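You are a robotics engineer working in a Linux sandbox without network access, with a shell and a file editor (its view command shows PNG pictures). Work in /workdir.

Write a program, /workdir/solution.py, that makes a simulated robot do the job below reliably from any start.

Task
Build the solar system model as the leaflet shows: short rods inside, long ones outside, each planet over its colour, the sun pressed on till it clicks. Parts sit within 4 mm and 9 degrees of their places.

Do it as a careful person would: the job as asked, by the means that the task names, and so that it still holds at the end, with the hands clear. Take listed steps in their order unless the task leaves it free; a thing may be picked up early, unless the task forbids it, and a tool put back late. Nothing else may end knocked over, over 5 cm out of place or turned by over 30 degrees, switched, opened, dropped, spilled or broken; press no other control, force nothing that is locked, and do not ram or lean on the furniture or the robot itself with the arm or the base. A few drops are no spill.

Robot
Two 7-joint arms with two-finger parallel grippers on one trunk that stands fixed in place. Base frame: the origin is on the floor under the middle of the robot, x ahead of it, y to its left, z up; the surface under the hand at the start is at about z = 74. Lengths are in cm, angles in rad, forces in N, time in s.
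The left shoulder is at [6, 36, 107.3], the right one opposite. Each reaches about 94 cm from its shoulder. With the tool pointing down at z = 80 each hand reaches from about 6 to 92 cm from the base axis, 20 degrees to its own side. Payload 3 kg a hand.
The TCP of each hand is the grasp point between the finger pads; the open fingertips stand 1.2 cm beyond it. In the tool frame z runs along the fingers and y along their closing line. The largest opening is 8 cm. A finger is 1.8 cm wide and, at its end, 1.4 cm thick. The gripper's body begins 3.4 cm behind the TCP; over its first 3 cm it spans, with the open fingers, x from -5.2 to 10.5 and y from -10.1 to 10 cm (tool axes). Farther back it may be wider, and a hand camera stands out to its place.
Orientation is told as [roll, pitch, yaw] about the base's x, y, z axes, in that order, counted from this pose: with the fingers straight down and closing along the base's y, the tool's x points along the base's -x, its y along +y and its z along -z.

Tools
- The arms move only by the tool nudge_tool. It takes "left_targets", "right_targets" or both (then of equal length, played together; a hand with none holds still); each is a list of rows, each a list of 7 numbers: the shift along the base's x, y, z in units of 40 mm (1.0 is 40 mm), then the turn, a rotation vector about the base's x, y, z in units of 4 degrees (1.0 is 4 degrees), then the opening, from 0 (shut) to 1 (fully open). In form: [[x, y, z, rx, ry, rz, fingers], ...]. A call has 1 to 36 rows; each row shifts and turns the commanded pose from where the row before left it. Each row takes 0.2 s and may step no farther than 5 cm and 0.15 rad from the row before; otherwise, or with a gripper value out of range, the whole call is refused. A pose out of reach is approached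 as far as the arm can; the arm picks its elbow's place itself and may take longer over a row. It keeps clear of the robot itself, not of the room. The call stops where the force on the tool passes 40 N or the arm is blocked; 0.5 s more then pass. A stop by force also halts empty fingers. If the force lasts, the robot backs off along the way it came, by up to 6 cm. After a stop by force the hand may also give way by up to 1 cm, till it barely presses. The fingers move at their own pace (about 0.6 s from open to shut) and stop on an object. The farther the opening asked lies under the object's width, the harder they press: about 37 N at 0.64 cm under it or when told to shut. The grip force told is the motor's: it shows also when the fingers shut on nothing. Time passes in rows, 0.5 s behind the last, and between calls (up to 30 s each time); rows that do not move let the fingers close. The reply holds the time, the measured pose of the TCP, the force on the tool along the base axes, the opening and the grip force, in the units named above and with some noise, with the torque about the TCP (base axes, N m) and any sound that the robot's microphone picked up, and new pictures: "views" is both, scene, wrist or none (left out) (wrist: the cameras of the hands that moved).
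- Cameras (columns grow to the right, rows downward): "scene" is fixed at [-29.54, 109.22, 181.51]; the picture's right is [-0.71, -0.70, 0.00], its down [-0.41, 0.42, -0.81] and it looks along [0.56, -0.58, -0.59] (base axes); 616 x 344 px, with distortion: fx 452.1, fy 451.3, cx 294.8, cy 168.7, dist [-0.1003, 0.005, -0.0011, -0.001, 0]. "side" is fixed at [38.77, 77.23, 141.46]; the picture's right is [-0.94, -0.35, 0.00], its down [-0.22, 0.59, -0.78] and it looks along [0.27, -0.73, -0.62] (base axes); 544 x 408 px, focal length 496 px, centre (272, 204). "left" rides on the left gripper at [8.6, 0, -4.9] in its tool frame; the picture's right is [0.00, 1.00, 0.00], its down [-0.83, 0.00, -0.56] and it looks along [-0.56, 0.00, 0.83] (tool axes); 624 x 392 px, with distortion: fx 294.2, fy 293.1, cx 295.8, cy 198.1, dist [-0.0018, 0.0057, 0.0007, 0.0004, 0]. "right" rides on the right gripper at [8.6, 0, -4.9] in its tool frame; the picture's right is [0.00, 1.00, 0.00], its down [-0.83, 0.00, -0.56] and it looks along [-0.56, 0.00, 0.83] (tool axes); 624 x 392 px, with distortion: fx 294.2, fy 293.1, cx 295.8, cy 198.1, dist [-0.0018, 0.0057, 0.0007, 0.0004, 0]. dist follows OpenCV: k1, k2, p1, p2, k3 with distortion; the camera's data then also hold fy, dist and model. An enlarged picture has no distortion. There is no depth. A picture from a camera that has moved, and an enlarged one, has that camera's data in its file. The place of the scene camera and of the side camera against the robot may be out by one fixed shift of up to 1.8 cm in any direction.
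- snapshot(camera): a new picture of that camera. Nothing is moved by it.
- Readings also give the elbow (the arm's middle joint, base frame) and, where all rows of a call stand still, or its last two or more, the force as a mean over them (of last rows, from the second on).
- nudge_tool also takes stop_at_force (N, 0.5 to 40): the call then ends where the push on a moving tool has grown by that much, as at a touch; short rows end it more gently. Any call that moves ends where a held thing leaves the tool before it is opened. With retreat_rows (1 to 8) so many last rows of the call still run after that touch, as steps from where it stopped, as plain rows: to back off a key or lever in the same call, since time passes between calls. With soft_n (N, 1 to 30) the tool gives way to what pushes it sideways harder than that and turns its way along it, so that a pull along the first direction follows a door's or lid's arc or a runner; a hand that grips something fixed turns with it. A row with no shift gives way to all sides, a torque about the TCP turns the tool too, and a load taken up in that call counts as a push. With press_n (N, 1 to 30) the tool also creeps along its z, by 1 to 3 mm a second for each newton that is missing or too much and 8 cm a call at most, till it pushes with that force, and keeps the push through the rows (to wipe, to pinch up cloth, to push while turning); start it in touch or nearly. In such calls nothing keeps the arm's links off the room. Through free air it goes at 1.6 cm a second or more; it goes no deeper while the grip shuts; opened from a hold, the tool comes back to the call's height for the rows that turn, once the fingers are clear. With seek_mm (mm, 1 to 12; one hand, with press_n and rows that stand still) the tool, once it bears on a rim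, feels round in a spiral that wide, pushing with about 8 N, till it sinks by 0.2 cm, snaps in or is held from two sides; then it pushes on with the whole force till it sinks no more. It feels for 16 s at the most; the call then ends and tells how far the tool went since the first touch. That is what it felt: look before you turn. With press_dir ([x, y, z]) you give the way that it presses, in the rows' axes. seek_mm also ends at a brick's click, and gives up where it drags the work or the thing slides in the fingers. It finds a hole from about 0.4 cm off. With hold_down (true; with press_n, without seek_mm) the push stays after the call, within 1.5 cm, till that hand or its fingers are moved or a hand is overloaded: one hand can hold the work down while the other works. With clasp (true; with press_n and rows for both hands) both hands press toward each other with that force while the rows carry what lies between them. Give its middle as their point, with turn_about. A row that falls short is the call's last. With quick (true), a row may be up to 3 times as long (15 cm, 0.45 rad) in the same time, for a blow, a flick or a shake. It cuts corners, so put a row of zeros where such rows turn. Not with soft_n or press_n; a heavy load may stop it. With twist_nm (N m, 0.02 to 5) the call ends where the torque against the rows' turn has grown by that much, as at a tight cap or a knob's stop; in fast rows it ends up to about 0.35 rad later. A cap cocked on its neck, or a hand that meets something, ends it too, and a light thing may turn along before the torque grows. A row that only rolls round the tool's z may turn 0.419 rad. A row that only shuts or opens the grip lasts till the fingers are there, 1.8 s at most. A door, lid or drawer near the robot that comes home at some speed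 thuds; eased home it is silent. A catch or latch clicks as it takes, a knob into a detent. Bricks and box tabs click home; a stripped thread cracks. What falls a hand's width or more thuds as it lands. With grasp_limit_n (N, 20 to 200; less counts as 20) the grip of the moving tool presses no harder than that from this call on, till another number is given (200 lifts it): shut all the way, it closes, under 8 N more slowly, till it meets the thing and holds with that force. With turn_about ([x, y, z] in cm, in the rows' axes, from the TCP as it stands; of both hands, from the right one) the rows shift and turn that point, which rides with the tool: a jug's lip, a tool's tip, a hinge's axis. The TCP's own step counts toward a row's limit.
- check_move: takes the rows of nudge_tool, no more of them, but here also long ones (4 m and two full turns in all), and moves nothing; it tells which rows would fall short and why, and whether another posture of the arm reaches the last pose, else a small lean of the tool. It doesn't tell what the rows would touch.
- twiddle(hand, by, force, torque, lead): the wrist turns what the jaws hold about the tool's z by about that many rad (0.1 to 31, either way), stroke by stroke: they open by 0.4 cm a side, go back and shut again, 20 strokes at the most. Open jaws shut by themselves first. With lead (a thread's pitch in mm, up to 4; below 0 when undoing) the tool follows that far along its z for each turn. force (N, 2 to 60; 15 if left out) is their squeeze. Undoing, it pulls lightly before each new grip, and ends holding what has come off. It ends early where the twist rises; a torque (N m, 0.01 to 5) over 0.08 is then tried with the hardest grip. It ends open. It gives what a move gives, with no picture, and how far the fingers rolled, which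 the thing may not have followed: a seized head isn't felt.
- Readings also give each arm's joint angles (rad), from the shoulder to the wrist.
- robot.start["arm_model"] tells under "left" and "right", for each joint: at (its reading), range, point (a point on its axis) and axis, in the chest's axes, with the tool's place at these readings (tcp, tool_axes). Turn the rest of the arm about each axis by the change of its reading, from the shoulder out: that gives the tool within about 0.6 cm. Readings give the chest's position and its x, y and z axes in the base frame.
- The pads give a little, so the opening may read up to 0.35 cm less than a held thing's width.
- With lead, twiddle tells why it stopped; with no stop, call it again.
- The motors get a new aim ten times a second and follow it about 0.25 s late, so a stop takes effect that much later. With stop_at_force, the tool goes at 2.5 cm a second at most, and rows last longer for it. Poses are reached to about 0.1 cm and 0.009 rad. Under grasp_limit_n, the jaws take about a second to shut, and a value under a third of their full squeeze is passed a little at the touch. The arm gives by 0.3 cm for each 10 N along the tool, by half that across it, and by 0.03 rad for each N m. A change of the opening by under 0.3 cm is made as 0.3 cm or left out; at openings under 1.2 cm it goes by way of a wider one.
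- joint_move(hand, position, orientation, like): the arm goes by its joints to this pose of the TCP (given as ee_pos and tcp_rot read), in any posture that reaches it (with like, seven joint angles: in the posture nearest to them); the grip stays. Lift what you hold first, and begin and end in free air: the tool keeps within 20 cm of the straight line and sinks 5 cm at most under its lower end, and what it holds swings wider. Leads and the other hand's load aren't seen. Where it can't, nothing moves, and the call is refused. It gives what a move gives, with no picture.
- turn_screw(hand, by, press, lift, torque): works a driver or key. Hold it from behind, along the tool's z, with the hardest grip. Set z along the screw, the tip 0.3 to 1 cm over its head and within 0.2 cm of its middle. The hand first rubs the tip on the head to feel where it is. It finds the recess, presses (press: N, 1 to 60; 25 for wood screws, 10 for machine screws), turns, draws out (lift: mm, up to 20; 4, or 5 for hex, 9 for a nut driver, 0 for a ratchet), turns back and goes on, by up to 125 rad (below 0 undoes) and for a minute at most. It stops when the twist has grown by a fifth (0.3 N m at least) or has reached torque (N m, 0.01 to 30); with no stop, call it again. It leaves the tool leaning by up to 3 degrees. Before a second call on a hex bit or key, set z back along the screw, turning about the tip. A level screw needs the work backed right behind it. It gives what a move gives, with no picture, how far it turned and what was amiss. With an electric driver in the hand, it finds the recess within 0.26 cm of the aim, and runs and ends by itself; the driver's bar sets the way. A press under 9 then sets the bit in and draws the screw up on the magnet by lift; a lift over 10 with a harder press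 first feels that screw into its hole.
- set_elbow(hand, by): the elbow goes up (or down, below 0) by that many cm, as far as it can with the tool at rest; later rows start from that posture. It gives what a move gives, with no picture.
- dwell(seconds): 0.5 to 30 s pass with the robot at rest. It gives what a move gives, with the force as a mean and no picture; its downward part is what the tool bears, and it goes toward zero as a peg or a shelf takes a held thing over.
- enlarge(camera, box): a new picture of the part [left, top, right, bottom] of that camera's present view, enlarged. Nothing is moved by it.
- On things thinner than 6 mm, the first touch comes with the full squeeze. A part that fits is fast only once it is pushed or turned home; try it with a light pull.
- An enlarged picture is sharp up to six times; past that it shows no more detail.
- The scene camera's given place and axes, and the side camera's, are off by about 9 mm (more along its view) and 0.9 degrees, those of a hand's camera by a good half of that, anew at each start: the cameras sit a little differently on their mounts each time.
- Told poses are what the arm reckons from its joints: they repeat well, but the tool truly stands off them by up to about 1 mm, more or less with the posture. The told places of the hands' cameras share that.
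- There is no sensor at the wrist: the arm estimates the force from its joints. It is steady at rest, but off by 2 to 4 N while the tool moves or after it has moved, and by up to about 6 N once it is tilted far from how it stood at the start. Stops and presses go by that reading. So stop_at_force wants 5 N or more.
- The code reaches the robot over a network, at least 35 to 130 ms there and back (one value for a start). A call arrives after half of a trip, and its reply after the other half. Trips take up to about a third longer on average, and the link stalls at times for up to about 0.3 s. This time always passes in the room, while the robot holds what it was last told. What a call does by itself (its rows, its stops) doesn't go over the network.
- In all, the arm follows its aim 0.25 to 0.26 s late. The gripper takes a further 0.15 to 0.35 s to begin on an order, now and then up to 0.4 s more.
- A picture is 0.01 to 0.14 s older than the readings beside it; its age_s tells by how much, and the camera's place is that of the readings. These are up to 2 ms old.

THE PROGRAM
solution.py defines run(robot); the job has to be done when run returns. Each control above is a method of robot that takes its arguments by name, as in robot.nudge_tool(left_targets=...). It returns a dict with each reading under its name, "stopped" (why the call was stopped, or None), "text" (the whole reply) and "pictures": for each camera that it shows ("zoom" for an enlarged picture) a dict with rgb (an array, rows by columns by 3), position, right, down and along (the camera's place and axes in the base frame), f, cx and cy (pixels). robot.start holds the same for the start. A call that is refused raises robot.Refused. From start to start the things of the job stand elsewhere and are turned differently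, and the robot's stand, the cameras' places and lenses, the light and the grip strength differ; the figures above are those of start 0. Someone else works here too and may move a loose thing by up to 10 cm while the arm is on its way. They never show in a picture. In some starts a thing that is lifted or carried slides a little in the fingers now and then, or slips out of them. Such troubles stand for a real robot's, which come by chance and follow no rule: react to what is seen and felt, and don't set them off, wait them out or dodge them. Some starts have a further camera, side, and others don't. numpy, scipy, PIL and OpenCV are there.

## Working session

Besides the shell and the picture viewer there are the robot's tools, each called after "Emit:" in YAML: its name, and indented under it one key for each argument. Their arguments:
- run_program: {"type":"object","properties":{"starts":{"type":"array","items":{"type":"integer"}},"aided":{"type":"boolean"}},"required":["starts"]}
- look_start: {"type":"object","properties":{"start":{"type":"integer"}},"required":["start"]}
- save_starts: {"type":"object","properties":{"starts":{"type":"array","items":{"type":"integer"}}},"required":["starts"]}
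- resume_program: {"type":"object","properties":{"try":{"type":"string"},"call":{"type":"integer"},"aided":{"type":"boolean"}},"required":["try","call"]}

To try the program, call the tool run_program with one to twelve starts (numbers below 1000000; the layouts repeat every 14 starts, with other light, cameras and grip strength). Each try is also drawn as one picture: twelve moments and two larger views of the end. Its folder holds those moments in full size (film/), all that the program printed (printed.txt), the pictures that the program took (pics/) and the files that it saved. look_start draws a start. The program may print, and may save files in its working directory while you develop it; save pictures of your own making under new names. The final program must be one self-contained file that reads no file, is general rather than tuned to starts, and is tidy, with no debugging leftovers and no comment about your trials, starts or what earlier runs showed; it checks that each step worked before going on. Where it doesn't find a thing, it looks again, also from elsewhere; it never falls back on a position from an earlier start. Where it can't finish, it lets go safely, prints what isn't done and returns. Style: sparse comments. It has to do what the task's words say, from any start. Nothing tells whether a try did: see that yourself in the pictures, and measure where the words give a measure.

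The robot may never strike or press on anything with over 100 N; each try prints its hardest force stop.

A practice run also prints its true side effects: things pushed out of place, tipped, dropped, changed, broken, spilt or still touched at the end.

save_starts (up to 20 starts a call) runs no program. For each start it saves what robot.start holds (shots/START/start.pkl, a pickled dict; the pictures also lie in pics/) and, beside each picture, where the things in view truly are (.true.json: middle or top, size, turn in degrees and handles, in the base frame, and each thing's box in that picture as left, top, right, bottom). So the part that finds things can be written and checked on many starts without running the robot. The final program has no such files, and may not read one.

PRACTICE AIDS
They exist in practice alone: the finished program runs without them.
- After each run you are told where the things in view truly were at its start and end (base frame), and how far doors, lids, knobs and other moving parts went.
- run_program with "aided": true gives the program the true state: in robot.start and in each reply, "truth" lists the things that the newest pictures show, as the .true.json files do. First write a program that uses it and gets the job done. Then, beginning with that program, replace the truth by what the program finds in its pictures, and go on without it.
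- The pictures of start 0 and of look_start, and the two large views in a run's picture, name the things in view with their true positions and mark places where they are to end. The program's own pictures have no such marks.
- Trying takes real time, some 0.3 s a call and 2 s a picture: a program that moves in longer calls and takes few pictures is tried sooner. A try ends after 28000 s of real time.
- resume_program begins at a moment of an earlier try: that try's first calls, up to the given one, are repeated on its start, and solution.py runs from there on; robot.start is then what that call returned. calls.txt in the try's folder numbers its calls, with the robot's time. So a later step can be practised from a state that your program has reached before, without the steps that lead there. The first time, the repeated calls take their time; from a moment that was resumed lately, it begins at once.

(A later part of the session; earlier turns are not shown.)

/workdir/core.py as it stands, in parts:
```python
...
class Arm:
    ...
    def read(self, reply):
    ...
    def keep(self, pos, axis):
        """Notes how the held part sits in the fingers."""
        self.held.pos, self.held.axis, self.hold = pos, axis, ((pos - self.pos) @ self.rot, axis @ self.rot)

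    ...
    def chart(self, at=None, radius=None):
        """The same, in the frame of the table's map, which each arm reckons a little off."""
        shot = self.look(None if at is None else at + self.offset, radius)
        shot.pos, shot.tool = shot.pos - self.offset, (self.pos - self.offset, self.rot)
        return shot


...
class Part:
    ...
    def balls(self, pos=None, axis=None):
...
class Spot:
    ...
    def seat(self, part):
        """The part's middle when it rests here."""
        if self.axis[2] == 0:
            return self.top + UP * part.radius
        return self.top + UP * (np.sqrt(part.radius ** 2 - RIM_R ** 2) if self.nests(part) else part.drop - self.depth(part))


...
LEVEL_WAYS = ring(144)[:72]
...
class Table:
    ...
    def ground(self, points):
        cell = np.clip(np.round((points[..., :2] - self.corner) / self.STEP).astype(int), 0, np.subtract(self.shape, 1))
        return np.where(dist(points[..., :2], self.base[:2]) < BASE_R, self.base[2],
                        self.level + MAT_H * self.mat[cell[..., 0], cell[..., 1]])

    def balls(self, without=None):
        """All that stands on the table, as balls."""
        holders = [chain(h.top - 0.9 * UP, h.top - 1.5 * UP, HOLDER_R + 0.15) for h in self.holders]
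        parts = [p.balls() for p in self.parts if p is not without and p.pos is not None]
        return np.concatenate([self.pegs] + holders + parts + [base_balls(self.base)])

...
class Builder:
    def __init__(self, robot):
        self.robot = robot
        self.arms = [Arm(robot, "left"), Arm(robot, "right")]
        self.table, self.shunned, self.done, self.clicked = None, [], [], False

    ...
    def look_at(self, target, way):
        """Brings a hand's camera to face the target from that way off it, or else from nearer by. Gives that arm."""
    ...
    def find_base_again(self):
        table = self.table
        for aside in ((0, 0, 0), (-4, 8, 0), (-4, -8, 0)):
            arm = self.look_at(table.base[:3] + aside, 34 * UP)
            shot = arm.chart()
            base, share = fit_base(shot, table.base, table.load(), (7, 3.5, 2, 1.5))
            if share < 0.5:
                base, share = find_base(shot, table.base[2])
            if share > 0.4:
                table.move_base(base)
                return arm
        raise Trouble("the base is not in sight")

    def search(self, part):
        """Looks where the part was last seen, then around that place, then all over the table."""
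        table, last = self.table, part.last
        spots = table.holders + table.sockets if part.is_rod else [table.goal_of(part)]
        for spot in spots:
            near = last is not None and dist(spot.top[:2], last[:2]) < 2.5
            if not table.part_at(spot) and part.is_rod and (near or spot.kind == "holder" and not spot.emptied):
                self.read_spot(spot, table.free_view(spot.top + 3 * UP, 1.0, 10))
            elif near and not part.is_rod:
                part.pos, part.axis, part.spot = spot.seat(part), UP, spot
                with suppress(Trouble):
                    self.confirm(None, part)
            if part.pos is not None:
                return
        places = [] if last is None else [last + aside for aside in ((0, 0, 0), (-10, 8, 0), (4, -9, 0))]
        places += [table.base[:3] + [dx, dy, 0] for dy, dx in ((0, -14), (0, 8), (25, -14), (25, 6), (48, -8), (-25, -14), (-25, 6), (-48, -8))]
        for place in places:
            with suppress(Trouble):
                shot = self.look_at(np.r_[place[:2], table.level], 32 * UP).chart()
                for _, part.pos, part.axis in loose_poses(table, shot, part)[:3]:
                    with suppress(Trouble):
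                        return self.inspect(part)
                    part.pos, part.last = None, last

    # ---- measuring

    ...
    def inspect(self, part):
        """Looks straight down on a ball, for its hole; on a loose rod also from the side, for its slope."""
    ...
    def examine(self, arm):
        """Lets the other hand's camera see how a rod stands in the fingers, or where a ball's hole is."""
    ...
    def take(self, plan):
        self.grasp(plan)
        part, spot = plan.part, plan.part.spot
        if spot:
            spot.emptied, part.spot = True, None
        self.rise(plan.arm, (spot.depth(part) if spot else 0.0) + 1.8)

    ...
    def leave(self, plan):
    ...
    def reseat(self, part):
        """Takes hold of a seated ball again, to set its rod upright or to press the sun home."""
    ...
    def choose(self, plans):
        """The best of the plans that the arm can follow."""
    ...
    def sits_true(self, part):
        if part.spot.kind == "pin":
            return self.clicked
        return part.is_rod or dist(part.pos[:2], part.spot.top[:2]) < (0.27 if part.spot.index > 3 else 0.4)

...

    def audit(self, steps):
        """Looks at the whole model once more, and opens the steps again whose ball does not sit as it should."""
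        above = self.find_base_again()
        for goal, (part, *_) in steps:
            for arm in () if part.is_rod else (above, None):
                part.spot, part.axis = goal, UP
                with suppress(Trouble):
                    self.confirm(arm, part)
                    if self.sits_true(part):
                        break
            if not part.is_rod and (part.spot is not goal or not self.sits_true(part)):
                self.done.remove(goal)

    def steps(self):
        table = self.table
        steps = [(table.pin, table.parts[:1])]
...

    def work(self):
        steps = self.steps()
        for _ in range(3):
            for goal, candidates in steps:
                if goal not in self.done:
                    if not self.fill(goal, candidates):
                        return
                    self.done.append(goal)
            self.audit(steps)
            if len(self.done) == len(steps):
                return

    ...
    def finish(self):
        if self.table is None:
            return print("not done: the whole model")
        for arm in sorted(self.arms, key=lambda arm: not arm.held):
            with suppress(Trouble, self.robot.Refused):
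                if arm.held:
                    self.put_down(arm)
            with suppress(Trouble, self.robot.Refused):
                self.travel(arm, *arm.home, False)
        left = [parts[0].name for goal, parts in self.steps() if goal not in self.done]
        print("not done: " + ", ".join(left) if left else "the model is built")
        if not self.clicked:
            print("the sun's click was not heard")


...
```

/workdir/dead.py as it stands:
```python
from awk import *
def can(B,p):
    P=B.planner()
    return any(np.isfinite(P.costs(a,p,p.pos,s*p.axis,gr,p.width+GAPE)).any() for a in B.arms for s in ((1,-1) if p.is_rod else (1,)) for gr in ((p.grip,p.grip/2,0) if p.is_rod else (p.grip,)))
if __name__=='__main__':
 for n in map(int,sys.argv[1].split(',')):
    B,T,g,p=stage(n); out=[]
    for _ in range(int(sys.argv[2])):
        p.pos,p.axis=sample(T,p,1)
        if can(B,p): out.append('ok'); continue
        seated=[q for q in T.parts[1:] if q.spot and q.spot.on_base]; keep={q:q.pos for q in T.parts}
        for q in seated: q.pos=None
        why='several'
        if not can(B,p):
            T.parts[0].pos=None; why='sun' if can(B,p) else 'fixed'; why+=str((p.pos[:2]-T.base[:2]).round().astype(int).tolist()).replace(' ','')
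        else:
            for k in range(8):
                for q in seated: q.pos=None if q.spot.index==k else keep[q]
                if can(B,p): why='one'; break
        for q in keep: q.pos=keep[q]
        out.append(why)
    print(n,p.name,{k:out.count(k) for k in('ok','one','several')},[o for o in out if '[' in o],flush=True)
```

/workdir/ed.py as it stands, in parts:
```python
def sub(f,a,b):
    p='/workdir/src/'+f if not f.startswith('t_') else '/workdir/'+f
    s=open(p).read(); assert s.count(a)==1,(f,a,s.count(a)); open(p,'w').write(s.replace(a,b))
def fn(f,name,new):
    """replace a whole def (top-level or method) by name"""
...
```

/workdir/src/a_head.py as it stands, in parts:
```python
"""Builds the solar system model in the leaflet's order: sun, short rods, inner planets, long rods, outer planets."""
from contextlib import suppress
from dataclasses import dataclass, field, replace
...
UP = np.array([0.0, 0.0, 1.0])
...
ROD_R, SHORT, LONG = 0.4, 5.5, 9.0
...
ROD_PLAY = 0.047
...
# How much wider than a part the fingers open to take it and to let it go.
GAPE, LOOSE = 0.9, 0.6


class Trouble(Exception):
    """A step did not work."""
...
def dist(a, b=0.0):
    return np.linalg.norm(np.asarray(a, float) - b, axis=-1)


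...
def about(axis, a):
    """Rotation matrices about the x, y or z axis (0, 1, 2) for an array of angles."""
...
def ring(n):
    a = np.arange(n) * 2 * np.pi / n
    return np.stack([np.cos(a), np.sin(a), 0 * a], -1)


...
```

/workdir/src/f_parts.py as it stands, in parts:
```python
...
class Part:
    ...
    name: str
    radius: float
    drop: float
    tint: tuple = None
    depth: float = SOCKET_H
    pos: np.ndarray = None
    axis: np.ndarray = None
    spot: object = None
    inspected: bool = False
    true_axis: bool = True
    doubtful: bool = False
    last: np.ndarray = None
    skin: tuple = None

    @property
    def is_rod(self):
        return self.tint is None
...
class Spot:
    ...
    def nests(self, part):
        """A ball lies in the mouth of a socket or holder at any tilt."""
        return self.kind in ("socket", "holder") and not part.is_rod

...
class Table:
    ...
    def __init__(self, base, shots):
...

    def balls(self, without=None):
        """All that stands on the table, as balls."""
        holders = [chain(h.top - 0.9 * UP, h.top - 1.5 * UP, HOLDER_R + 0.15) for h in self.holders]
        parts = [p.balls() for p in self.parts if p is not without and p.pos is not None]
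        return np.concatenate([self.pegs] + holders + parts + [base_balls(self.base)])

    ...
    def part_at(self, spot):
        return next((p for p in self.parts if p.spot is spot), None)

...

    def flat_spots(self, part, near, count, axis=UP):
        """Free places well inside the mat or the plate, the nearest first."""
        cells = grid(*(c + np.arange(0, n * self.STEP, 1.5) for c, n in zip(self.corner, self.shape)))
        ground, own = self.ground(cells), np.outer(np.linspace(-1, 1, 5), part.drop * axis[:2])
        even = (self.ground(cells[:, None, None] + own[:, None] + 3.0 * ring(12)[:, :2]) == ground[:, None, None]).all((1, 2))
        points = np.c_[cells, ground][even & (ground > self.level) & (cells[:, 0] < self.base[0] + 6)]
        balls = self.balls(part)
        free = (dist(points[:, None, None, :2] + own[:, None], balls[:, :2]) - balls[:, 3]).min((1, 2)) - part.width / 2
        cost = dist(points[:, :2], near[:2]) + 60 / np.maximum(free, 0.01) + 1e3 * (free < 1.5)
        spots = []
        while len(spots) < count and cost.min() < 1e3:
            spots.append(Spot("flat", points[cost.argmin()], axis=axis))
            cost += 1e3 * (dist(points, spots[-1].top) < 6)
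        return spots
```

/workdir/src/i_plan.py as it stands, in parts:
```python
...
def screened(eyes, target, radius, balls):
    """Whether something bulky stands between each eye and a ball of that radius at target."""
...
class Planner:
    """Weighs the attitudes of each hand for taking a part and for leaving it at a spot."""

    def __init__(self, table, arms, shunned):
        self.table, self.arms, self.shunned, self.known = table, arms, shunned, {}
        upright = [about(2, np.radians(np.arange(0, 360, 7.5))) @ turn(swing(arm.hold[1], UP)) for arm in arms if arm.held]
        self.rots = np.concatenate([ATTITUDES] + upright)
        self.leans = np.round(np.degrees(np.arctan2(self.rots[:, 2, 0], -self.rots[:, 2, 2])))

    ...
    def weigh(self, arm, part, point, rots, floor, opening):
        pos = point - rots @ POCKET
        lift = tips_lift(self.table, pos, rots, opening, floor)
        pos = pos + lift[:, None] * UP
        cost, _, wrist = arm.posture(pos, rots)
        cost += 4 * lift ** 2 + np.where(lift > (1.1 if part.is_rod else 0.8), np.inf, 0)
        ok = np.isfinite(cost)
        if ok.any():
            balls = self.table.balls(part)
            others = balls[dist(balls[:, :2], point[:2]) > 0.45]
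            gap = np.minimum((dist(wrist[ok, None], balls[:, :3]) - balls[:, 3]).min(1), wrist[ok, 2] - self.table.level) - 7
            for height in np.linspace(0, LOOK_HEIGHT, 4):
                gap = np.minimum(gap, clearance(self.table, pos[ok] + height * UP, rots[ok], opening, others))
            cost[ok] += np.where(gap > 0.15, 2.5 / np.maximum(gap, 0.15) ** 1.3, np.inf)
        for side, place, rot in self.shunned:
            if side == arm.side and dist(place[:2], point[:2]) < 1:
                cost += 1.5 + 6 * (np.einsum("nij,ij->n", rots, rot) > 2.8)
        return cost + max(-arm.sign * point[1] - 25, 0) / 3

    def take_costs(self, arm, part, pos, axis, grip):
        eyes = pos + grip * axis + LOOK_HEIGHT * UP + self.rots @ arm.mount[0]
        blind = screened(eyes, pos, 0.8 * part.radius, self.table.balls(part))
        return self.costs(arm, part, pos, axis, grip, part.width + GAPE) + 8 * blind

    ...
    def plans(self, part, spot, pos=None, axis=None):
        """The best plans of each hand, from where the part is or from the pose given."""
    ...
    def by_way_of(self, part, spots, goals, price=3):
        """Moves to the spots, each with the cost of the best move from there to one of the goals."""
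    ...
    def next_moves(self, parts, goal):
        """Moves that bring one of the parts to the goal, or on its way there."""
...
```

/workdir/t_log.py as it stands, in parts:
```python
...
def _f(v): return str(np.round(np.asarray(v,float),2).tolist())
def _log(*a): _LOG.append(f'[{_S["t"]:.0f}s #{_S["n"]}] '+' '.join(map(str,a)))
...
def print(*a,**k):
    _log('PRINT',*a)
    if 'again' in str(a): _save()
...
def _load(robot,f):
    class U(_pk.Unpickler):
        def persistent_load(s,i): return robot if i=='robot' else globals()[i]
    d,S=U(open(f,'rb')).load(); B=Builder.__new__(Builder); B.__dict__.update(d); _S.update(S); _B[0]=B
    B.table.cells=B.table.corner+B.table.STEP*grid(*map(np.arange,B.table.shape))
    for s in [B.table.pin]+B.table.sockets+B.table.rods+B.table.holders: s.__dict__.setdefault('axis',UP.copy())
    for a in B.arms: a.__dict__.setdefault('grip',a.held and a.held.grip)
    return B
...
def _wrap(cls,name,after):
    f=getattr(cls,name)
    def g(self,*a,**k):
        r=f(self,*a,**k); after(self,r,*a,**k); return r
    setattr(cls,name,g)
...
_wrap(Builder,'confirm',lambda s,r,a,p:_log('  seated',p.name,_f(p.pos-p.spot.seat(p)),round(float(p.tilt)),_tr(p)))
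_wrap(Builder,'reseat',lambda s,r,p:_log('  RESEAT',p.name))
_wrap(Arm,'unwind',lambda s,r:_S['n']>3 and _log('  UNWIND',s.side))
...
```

```bash
cd /workdir && cat > mc.py <<'E'
from dead import *
import pickle,collections
STATES=[sorted(glob.glob(f'/workdir/runs/033_start{s}/state*.pkl'),key=lambda f:int(f.split('state')[1][:-4]))[0] for s in (41,42,43,44,45,47,48,49,50)]
def case(seed):
    r=np.random.default_rng(seed); B=S._load(None,STATES[r.integers(9)]); T=B.table; n=r.integers(17)
    steps=B.steps()
    def pick(g,c): return min((p for p in c if p.spot not in B.done),key=lambda p:dist(p.pos,g.top))
    for g,c in steps[:n]:
        p=pick(g,c); p.pos,p.axis,p.spot=g.seat(p),UP,g; B.done.append(g)
    g,c=steps[n]; p=pick(g,c); p.spot=None; a=p.pos[:2].copy(); f=r.uniform(.05,1) if r.random()<.5 else 0
    for _ in range(300):
        xy=a+f*(g.top[:2]-a)+r.normal(size=2)*(2.5 if p.is_rod else 4.5)
        if xy[0]<53: continue
        h=T.ground(xy)
        if p.is_rod and r.random()<.3: pos,ax=np.r_[xy,h+p.drop],UP
        elif p.is_rod: pos,ax=np.r_[xy,h+ROD_R],LEVEL_WAYS[r.integers(72)]
        elif r.random()<.3: pos,ax=np.r_[xy,h+p.drop],UP
        else: t=np.radians(r.uniform(128,170)); pos,ax=np.r_[xy,h+p.radius],np.sin(t)*ring(72)[r.integers(72)]+np.cos(t)*UP
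        own=p.balls(pos,ax); b=T.balls(p)
        if (dist(own[:,None,:3],b[:,:3])-own[:,3:]-b[:,3]).min()<-.05: continue
        if h<T.base[2] and (dist(own[:,:2],T.base[:2])-own[:,3]).min()<15: continue
        p.pos,p.axis,p.true_axis=pos,ax,p.is_rod or ax[2]==1
        return B,T,g,p,n
    return case(seed+100000)
if __name__=='__main__':
    a,b=map(int,sys.argv[1:3]); C=collections.Counter()
    for seed in range(a,b):
        B,T,g,p,n=case(seed); plate=dist(p.pos[:2],T.base[:2])<15; C['n']+=1; C['plate']+=plate
        if can(B,p): continue
        seated=[q for q in T.parts[1:] if q.pos is not None and q is not p]; keep={q:q.pos for q in T.parts}
        for q in seated: q.pos=None
        why='fixed'
        if can(B,p):
            why='several'
            for k in seated:
                for q in seated: q.pos=None if q is k or q.spot and k.spot and q.spot.on_base and q.spot.index==k.spot.index else keep[q]
                if dist(keep[k],p.pos)<16 and can(B,p): why='one:'+k.name+('@base' if k.spot and k.spot.on_base else ''); break
        print(seed,n,p.name,round(p.tilt),'plate' if plate else 'table',(p.pos[:2]-T.base[:2]).round(1),why,flush=True)
    print(C)
E
(python3 mc.py 0 150 > /tmp/o1 & python3 mc.py 150 300 > /tmp/o2; wait); cat /tmp/o1 /tmp/o2
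```

```text
2 4 a short rod 90 plate [-4.1  7.5] fixed
3 1 a short rod 0 plate [ 1.4 -1.7] fixed
6 9 a long rod 90 plate [-3.8 -4.9] one:Venus@base
9 14 Saturn 164 plate [-1.4 -5.7] several
10 16 Neptune 0 plate [5.9 4.3] several
34 0 the sun 161 table [ 18.6 -27.8] fixed
42 13 Jupiter 167 plate [ 8.  -5.3] several
44 2 a short rod 90 table [-10.5  13. ] fixed
45 9 a long rod 90 table [ -8.6 -18.8] one:Mars@base
59 9 a long rod 90 table [ -9.2 -18. ] one:Jupiter
79 15 Uranus 0 plate [ 1.1 -6.9] several
86 10 a long rod 90 plate [  4.5 -10.5] fixed
89 9 a long rod 90 table [ -7.2 -19.8] one:Jupiter
96 12 a long rod 90 table [-11.9 -42.4] one:Saturn
101 16 Neptune 165 plate [4.2 2.9] fixed
102 2 a short rod 90 table [-11.5  25.9] one:a short rod
105 10 a long rod 90 table [-10.3 -28.7] fixed
106 16 Neptune 0 plate [-2.2 -7.9] one:Mars@base
117 14 Saturn 163 plate [ -3.6 -10.8] one:Mars@base
121 10 a long rod 90 plate [3.9 0.7] fixed
129 6 Venus 166 plate [3.5 0.7] fixed
145 10 a long rod 90 plate [ 5.6 -1.9] fixed
Counter({'n': 150, 'plate': np.int64(32)})
151 8 Mars 0 plate [-0.4 -4.4] one:a short rod@base
152 3 a short rod 90 table [-8.7 28.7] one:Venus
154 9 a long rod 90 table [ -9.5 -24.3] several
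160 9 a long rod 90 table [-12.3 -20.1] one:Jupiter
163 13 Jupiter 132 plate [ 2.5 -6.4] one:Mars@base
176 15 Uranus 162 table [ 11.  -15.3] one:a long rod@base
185 3 a short rod 90 table [-9.5 29.6] fixed
190 9 a long rod 90 plate [12.   6.9] fixed
193 8 Mars 148 plate [-4.5  2.8] one:Earth@base
202 5 Mercury 161 plate [3.3 0.7] fixed
205 15 Uranus 0 plate [  6.4 -12.6] one:a long rod@base
219 11 a long rod 90 table [ -2.5 -16.3] one:Mars@base
223 15 Uranus 149 plate [ 0.1 -6.2] several
224 9 a long rod 90 plate [-3.1  1.5] one:Earth@base
225 10 a long rod 90 plate [7.6 1.3] fixed
231 9 a long rod 90 table [-12.9 -18. ] one:Neptune
234 13 Jupiter 164 plate [  6.5 -13. ] one:a long rod@base
260 15 Uranus 131 plate [ 9.5 -8.5] one:a long rod@base
274 16 Neptune 130 plate [-8.8  0.2] one:Mars@base
282 10 a long rod 90 plate [ 0.7 -8.9] several
284 10 a long rod 90 plate [ 5.3 -8.1] fixed
296 11 a long rod 90 table [ -7.  -26.3] one:Jupiter
Counter({'n': 150, 'plate': np.int64(44)})
```

```bash
cd /workdir
cat > /tmp/e.py <<'E'
from ed import *
sub('f_parts.py','''    def balls(self, without=None):
        """All that stands on the table, as balls."""''','''    def balls(self, *without):
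        """All that stands on the table, as balls."""''')
sub('f_parts.py',"if p is not without and p.pos is not None]","if p not in without and p.pos is not None]")
sub('f_parts.py','''    def flat_spots(self, part, near, count, axis=UP):
        """Free places well inside the mat or the plate, the nearest first."""''','''    def rider(self, part):
        """The planet that sits on this rod."""
        return self.part_at(self.rods[part.spot.index]) if part.is_rod and part.spot in self.sockets else None

    def flat_spots(self, part, near, count, axis=UP, away=None):
        """Free places well inside the mat or the plate, the nearest first. With away: on the mat, out of the way there."""''')
sub('f_parts.py','''        spots = []
        while len(spots)''','''        if away is not None:
            cost += 1e3 * ((dist(points[:, :2], away[:2]) < HAND_ROOM) | (points[:, 2] == self.base[2]))
        spots = []
        while len(spots)''')
sub('a_head.py','''GAPE, LOOSE = 0.9, 0.6
''','''GAPE, LOOSE = 0.9, 0.6
# How far off a thing is out of a hand's way.
HAND_ROOM = 14.0
''')
P='i_plan.py'
sub(P,'''    def __init__(self, table, arms, shunned):
        self.table, self.arms, self.shunned, self.known = table, arms, shunned, {}
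''','''    def __init__(self, table, arms, shunned, gone=()):
        self.table, self.arms, self.shunned, self.gone, self.known = table, arms, shunned, gone, {}
''')
sub(P,"            balls = self.table.balls(part)\n            others","            balls = self.table.balls(part, *self.gone)\n            others")
sub(P,"screened(eyes, pos, 0.8 * part.radius, self.table.balls(part))","screened(eyes, pos, 0.8 * part.radius, self.table.balls(part, *self.gone))")
s=open('/workdir/src/'+P).read()
s+='''
    def spots_aside(self, part, away):
        table = self.table
        spots = [s for s in table.holders if not table.part_at(s) and dist(s.top[:2], away[:2]) > HAND_ROOM]
        spots = spots[:4] if part.is_rod or not part.true_axis else []
        spots += table.flat_spots(part, part.pos, 4, UP, away)
        if part.is_rod and part.tilt > 20:
            spots += [s for way in LEVEL_WAYS[::18] for s in table.flat_spots(part, part.pos, 2, way, away)]
        return spots

    def blocker(self, part, spots, fixed):
        """One of the fewest parts that have to make way before the part can go to one of the spots."""
        def enough(gone):
            planner = Planner(self.table, self.arms, self.shunned, gone)
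            return any(planner.plans(part, spot) for spot in spots)

        gone = [p for p in self.table.parts if p.pos is not None and p not in fixed and p.spot is not self.table.pin
                and dist(p.pos, part.pos) < 22]
        if not enough(gone):
            return None
        for other in sorted(gone, key=lambda p: (not self.table.rider(p), -dist(p.pos, part.pos))):
            rest = [p for p in gone if p is not other]
            if enough(rest):
                gone = rest
        return max(gone, key=lambda p: p.pos[2], default=None)
'''
open('/workdir/src/'+P,'w').write(s)
sub(J,"self.table, self.shunned, self.done, self.clicked = None, [], [], False","self.table, self.steps, self.done, self.shunned, self.searches, self.clicked = None, [], [], [], Counter(), False")
sub('a_head.py',"from contextlib","from collections import Counter\nfrom contextlib")
sub(J,'''        for place in places:
            with suppress(Trouble):
                shot = self.look_at(np.r_[place[:2], table.level], 32 * UP).chart()
''','''        slant = (0 * UP, (-10, 8, 0), (-4, -12, 0), (8, 6, 0))[self.searches[part] % 4]
        for place in places:
            with suppress(Trouble):
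                shot = self.look_at(np.r_[place[:2], table.level], 32 * UP + slant).chart()
'''.replace("(0 * UP,","((0, 0, 0),"))
sub(J,'''                    part.pos, part.last = None, last
''','''                    part.pos, part.last = None, last
        self.searches[part] += 1
''')
fn(J,'advance','''
    def move(self, plans):
        plan = self.choose(plans)
        if not plan.arm.held:
            self.reopen(plan.part.spot)
            self.take(plan)
        if not plan.part.doubtful:
            self.leave(plan)

    def set_aside(self, part, away, goals, fixed):
        """Moves a part well off the place away, and first whatever keeps the hands from it. Tells whether that worked."""
        fixed = fixed + [part]
        for _ in range(8):
            if not part.inspected:
                self.inspect(part)
            planner, rider = self.planner(), self.table.rider(part)
            spots = planner.spots_aside(part, away)
            moves = [] if rider else planner.by_way_of(part, spots, goals)
            if moves:
                self.move(moves)
                return True
            other = rider or planner.blocker(part, spots, fixed)
            if other is None or other in fixed:
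                break
            if not self.set_aside(other, away, [other.spot] * (other.spot in self.done), fixed):
                fixed.append(other)
        return False

    def advance(self, goal, candidates):
        """Makes one move toward having one of the candidates at the goal."""
        for arm in self.arms:
            if arm.held:
                if arm.held.doubtful:
                    self.examine(arm)
                part, planner = arm.held, self.planner()
                return self.move(planner.next_moves([part], goal) if part in candidates else
                                 planner.by_way_of(part, planner.spots_aside(part, goal.top), []))
        if self.table.part_at(goal) in candidates:
            return self.reseat(self.table.part_at(goal))
        for part in self.table.parts:
            if part.pos is None and (part in candidates or not self.searches[part]):
                self.search(part)
                if part.pos is None:
                    raise Trouble(f"{part.name} is not in sight")
        if self.table.part_at(goal) in candidates:
            return
        parts = [p for p in candidates if p.spot not in self.done]
        parts = [p for p in parts if p.spot is None][:1] or parts
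        if not parts[0].inspected:
            self.inspect(parts[0])
        moves = self.planner().next_moves(parts, goal)
        if moves:
            self.move(moves)
        elif not self.set_aside(parts[0], parts[0].pos, [goal], []):
            parts[0].inspected = False
            raise Trouble(f"no hand gets at {parts[0].name}")
''')
fn(J,'fill','''
    def reopen(self, goal):
        """A step that is undone is the next one to be done."""
        if goal in self.done:
            self.done.remove(goal)
            self.steps.sort(key=lambda step: step[0] is not goal)

    def build(self):
        """Works on the first open step till none is left. Tells whether that came about."""
        moves, failures, reseats = Counter(), Counter(), Counter()
        while len(self.done) < len(self.steps):
            goal, candidates = next(step for step in self.steps if step[0] not in self.done)
            part = self.table.part_at(goal)
            if part in candidates:
                reseats[goal] += 1
                if reseats[goal] > 2 or self.sits_true(part):
                    self.done.append(goal)
                    continue
            moves[goal] += 1
            if moves[goal] > 30 or failures[goal] > 8 or any(self.searches[p] > 3 for p in candidates):
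                return False
            try:
                self.advance(goal, candidates)
            except (Trouble, self.robot.Refused) as trouble:
                print(f"{trouble}; trying again")
                failures[goal] += 1
        return True
''')
sub(J,"    def audit(self, steps):","    def audit(self):")
sub(J,"        for goal, (part, *_) in steps:\n            for arm in ()","        for goal, (part, *_) in list(self.steps):\n            for arm in ()")
sub(J,'''                self.done.remove(goal)

    def steps(self):
''','''                self.reopen(goal)

    def leaflet(self):
        """The steps in their order, each a goal and the parts that fit it."""
''')
fn(J,'work','''
    def work(self):
        self.steps = self.leaflet()
        for _ in range(4):
            if not self.build():
                return
            self.audit()
            if len(self.done) == len(self.steps):
                return
''')
sub(J,'''        if self.table is None:
            return print''','''        if not self.steps:
            return print''')
sub(J,"for goal, parts in self.steps() if","for goal, parts in self.steps if")
sub('t_log.py',"    for a in B.arms: a.__dict__.setdefault","    B.__dict__.setdefault('searches',Counter()); B.__dict__.setdefault('steps',[])\n    for a in B.arms: a.__dict__.setdefault")
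sub('t_log.py',"_wrap(Builder,'reseat'","_wrap(Planner,'blocker',lambda s,r,p,*a:_log('  BLOCKER of',p.name,r and (r.name,_f(r.pos))))\n_wrap(Builder,'reseat'")
E
python3 -c "exec(open('/tmp/e.py').read())" && python3 mk.py t_log.py && sed -i 's/B.steps()/B.leaflet()/' awk.py mc.py && cat > mc2.py <<'E'
from mc import *
def sim(seed):
    B,T,g,p,n=case(seed); B.steps=B.leaflet(); log=[]; p.inspected=True
    for q in T.parts: q.inspected=True
    B.inspect=lambda q:setattr(q,'inspected',True)
    def move(plans):
        pl=min(plans,key=lambda m:m.cost); q=pl.part; B.reopen(q.spot)
        ax=pl.leave@(pl.axis@pl.take); q.pos=pl.spot.seat(q); q.true_axis=not pl.spot.nests(q); q.axis=pl.spot.axis if q.true_axis else ax
        q.spot=pl.spot if pl.spot.kind!='flat' else None
        log.append(f"{q.name.replace('a ','')[:5]}>{pl.spot.kind[:4]}{'_' if pl.spot.axis[2]==0 else ''}:{pl.cost:.0f}")
        if pl.spot is g and all(s in B.done for s in was): raise StopIteration
    B.move=move; B.clicked=True; was=list(B.done); t=time.time()
    S.print=lambda *a:(log.append(a[0][:22]),(_ for _ in ()).throw(KeyboardInterrupt))
    try: B.build(); r='FAIL'
    except StopIteration: r='ok'
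    except KeyboardInterrupt: r='FAIL'
    print(seed,r,f'{time.time()-t:.0f}s',' '.join(log),flush=True)
if __name__=='__main__':
    for s in sys.argv[1].split(','): sim(int(s))
E
(timeout 550 python3 mc2.py 6,9,10,42,45,59,79,89,96,102,106,117 > /tmp/o1 2>&1 & timeout 550 python3 mc2.py 151,152,154,160,163,176,193,205,219,223,224,234 > /tmp/o2 2>&1; wait); cat /tmp/o1 /tmp/o2
```

```text
Traceback (most recent call last):
  File "/workdir/solution.py", line 1955, in build
    self.advance(goal, candidates)
    ~~~~~~~~~~~~^^^^^^^^^^^^^^^^^^
  File "/workdir/solution.py", line 1929, in advance
    self.move(moves)
    ~~~~~~~~~^^^^^^^
  File "/workdir/mc2.py", line 11, in move
    if pl.spot is g and all(s in B.done for s in was): raise StopIteration
                                                       ^^^^^^^^^^^^^^^^^^^
StopIteration

During handling of the above exception, another exception occurred:

Traceback (most recent call last):
  File "/workdir/mc2.py", line 19, in <module>
    for s in sys.argv[1].split(','): sim(int(s))
                                     ~~~^^^^^^^^
  File "/workdir/mc2.py", line 14, in sim
    try: B.build(); r='FAIL'
         ~~~~~~~^^
  File "/workdir/solution.py", line 1956, in build
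    except (Trouble, self.robot.Refused) as trouble:
                     ^^^^^^^^^^^^^^^^^^
AttributeError: 'NoneType' object has no attribute 'Refused'
Traceback (most recent call last):
  File "/workdir/solution.py", line 1955, in build
    self.advance(goal, candidates)
    ~~~~~~~~~~~~^^^^^^^^^^^^^^^^^^
  File "/workdir/solution.py", line 1929, in advance
    self.move(moves)
    ~~~~~~~~~^^^^^^^
  File "/workdir/mc2.py", line 11, in move
    if pl.spot is g and all(s in B.done for s in was): raise StopIteration
                                                       ^^^^^^^^^^^^^^^^^^^
StopIteration

During handling of the above exception, another exception occurred:

Traceback (most recent call last):
  File "/workdir/mc2.py", line 19, in <module>
    for s in sys.argv[1].split(','): sim(int(s))
                                     ~~~^^^^^^^^
  File "/workdir/mc2.py", line 14, in sim
    try: B.build(); r='FAIL'
         ~~~~~~~^^
  File "/workdir/solution.py", line 1956, in build
    except (Trouble, self.robot.Refused) as trouble:
                     ^^^^^^^^^^^^^^^^^^
AttributeError: 'NoneType' object has no attribute 'Refused'
```

```bash
cd /workdir && ls && wc -l src/* && cat mk.py && cat ed.py && cat mc2.py && cat mc.py
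```

```text
awk.py
core.py
dead.py
dv.py
ed.py
fit0.py
kin.py
lg.py
lib0.py
loose_test.py
mc.py
mc2.py
mk.py
mont.py
pics
runs
shots
solution.py
src
src_028
start0
study.py
study2.py
t_j.py
t_lean.py
t_log.py
t_rod.py
t_survey.py
t_tip.py
tab.py
   121 src/a_head.py
   211 src/b_arm.py
    69 src/c_shot.py
   167 src/d_fit.py
    68 src/e_base.py
   203 src/f_parts.py
   144 src/g_find.py
   136 src/h_close.py
   208 src/i_plan.py
   702 src/j_build.py
  2029 total
import sys,glob
s=''.join(open(f).read() for f in sorted(glob.glob('/workdir/src/*.py')))
open('/workdir/core.py','w').write(s)
for t in sys.argv[1:]: s+='\n\n'+open(t).read()
open('/workdir/solution.py','w').write(s)
def sub(f,a,b):
    p='/workdir/src/'+f if not f.startswith('t_') else '/workdir/'+f
    s=open(p).read(); assert s.count(a)==1,(f,a,s.count(a)); open(p,'w').write(s.replace(a,b))
def fn(f,name,new):
    """replace a whole def (top-level or method) by name"""
    import re
    p='/workdir/src/'+f; L=open(p).read().split('\n')
    i=[k for k,l in enumerate(L) if re.match(rf'\s*def {name}\(',l)]; assert len(i)==1,(name,i); i=i[0]
    ind=len(L[i])-len(L[i].lstrip()); j=i+1
    while j<len(L) and (not L[j].strip() or len(L[j])-len(L[j].lstrip())>ind): j+=1
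    while not L[j-1].strip(): j-=1
    open(p,'w').write('\n'.join(L[:i]+(new.strip('\n').split('\n') if new else [])+L[j+(0 if new else 1):]))
J='j_build.py'
from mc import *
def sim(seed):
    B,T,g,p,n=case(seed); B.steps=B.leaflet(); log=[]; p.inspected=True
    for q in T.parts: q.inspected=True
    B.inspect=lambda q:setattr(q,'inspected',True)
    def move(plans):
        pl=min(plans,key=lambda m:m.cost); q=pl.part; B.reopen(q.spot)
        ax=pl.leave@(pl.axis@pl.take); q.pos=pl.spot.seat(q); q.true_axis=not pl.spot.nests(q); q.axis=pl.spot.axis if q.true_axis else ax
        q.spot=pl.spot if pl.spot.kind!='flat' else None
        log.append(f"{q.name.replace('a ','')[:5]}>{pl.spot.kind[:4]}{'_' if pl.spot.axis[2]==0 else ''}:{pl.cost:.0f}")
        if pl.spot is g and all(s in B.done for s in was): raise StopIteration
    B.move=move; B.clicked=True; was=list(B.done); t=time.time()
    S.print=lambda *a:(log.append(a[0][:22]),(_ for _ in ()).throw(KeyboardInterrupt))
    try: B.build(); r='FAIL'
    except StopIteration: r='ok'
    except KeyboardInterrupt: r='FAIL'
    print(seed,r,f'{time.time()-t:.0f}s',' '.join(log),flush=True)
if __name__=='__main__':
    for s in sys.argv[1].split(','): sim(int(s))
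from dead import *
import pickle,collections
STATES=[sorted(glob.glob(f'/workdir/runs/033_start{s}/state*.pkl'),key=lambda f:int(f.split('state')[1][:-4]))[0] for s in (41,42,43,44,45,47,48,49,50)]
def case(seed):
    r=np.random.default_rng(seed); B=S._load(None,STATES[r.integers(9)]); T=B.table; n=r.integers(17)
    steps=B.leaflet()
    def pick(g,c): return min((p for p in c if p.spot not in B.done),key=lambda p:dist(p.pos,g.top))
    for g,c in steps[:n]:
        p=pick(g,c); p.pos,p.axis,p.spot=g.seat(p),UP,g; B.done.append(g)
    g,c=steps[n]; p=pick(g,c); p.spot=None; a=p.pos[:2].copy(); f=r.uniform(.05,1) if r.random()<.5 else 0
    for _ in range(300):
        xy=a+f*(g.top[:2]-a)+r.normal(size=2)*(2.5 if p.is_rod else 4.5)
        if xy[0]<53: continue
        h=T.ground(xy)
        if p.is_rod and r.random()<.3: pos,ax=np.r_[xy,h+p.drop],UP
        elif p.is_rod: pos,ax=np.r_[xy,h+ROD_R],LEVEL_WAYS[r.integers(72)]
        elif r.random()<.3: pos,ax=np.r_[xy,h+p.drop],UP
        else: t=np.radians(r.uniform(128,170)); pos,ax=np.r_[xy,h+p.radius],np.sin(t)*ring(72)[r.integers(72)]+np.cos(t)*UP
        own=p.balls(pos,ax); b=T.balls(p)
        if (dist(own[:,None,:3],b[:,:3])-own[:,3:]-b[:,3]).min()<-.05: continue
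        if h<T.base[2] and (dist(own[:,:2],T.base[:2])-own[:,3]).min()<15: continue
        p.pos,p.axis,p.true_axis=pos,ax,p.is_rod or ax[2]==1
        return B,T,g,p,n
    return case(seed+100000)
if __name__=='__main__':
    a,b=map(int,sys.argv[1:3]); C=collections.Counter()
    for seed in range(a,b):
        B,T,g,p,n=case(seed); plate=dist(p.pos[:2],T.base[:2])<15; C['n']+=1; C['plate']+=plate
        if can(B,p): continue
        seated=[q for q in T.parts[1:] if q.pos is not None and q is not p]; keep={q:q.pos for q in T.parts}
        for q in seated: q.pos=None
        why='fixed'
        if can(B,p):
            why='several'
            for k in seated:
                for q in seated: q.pos=None if q is k or q.spot and k.spot and q.spot.on_base and q.spot.index==k.spot.index else keep[q]
                if dist(keep[k],p.pos)<16 and can(B,p): why='one:'+k.name+('@base' if k.spot and k.spot.on_base else ''); break
        print(seed,n,p.name,round(p.tilt),'plate' if plate else 'table',(p.pos[:2]-T.base[:2]).round(1),why,flush=True)
    print(C)
```

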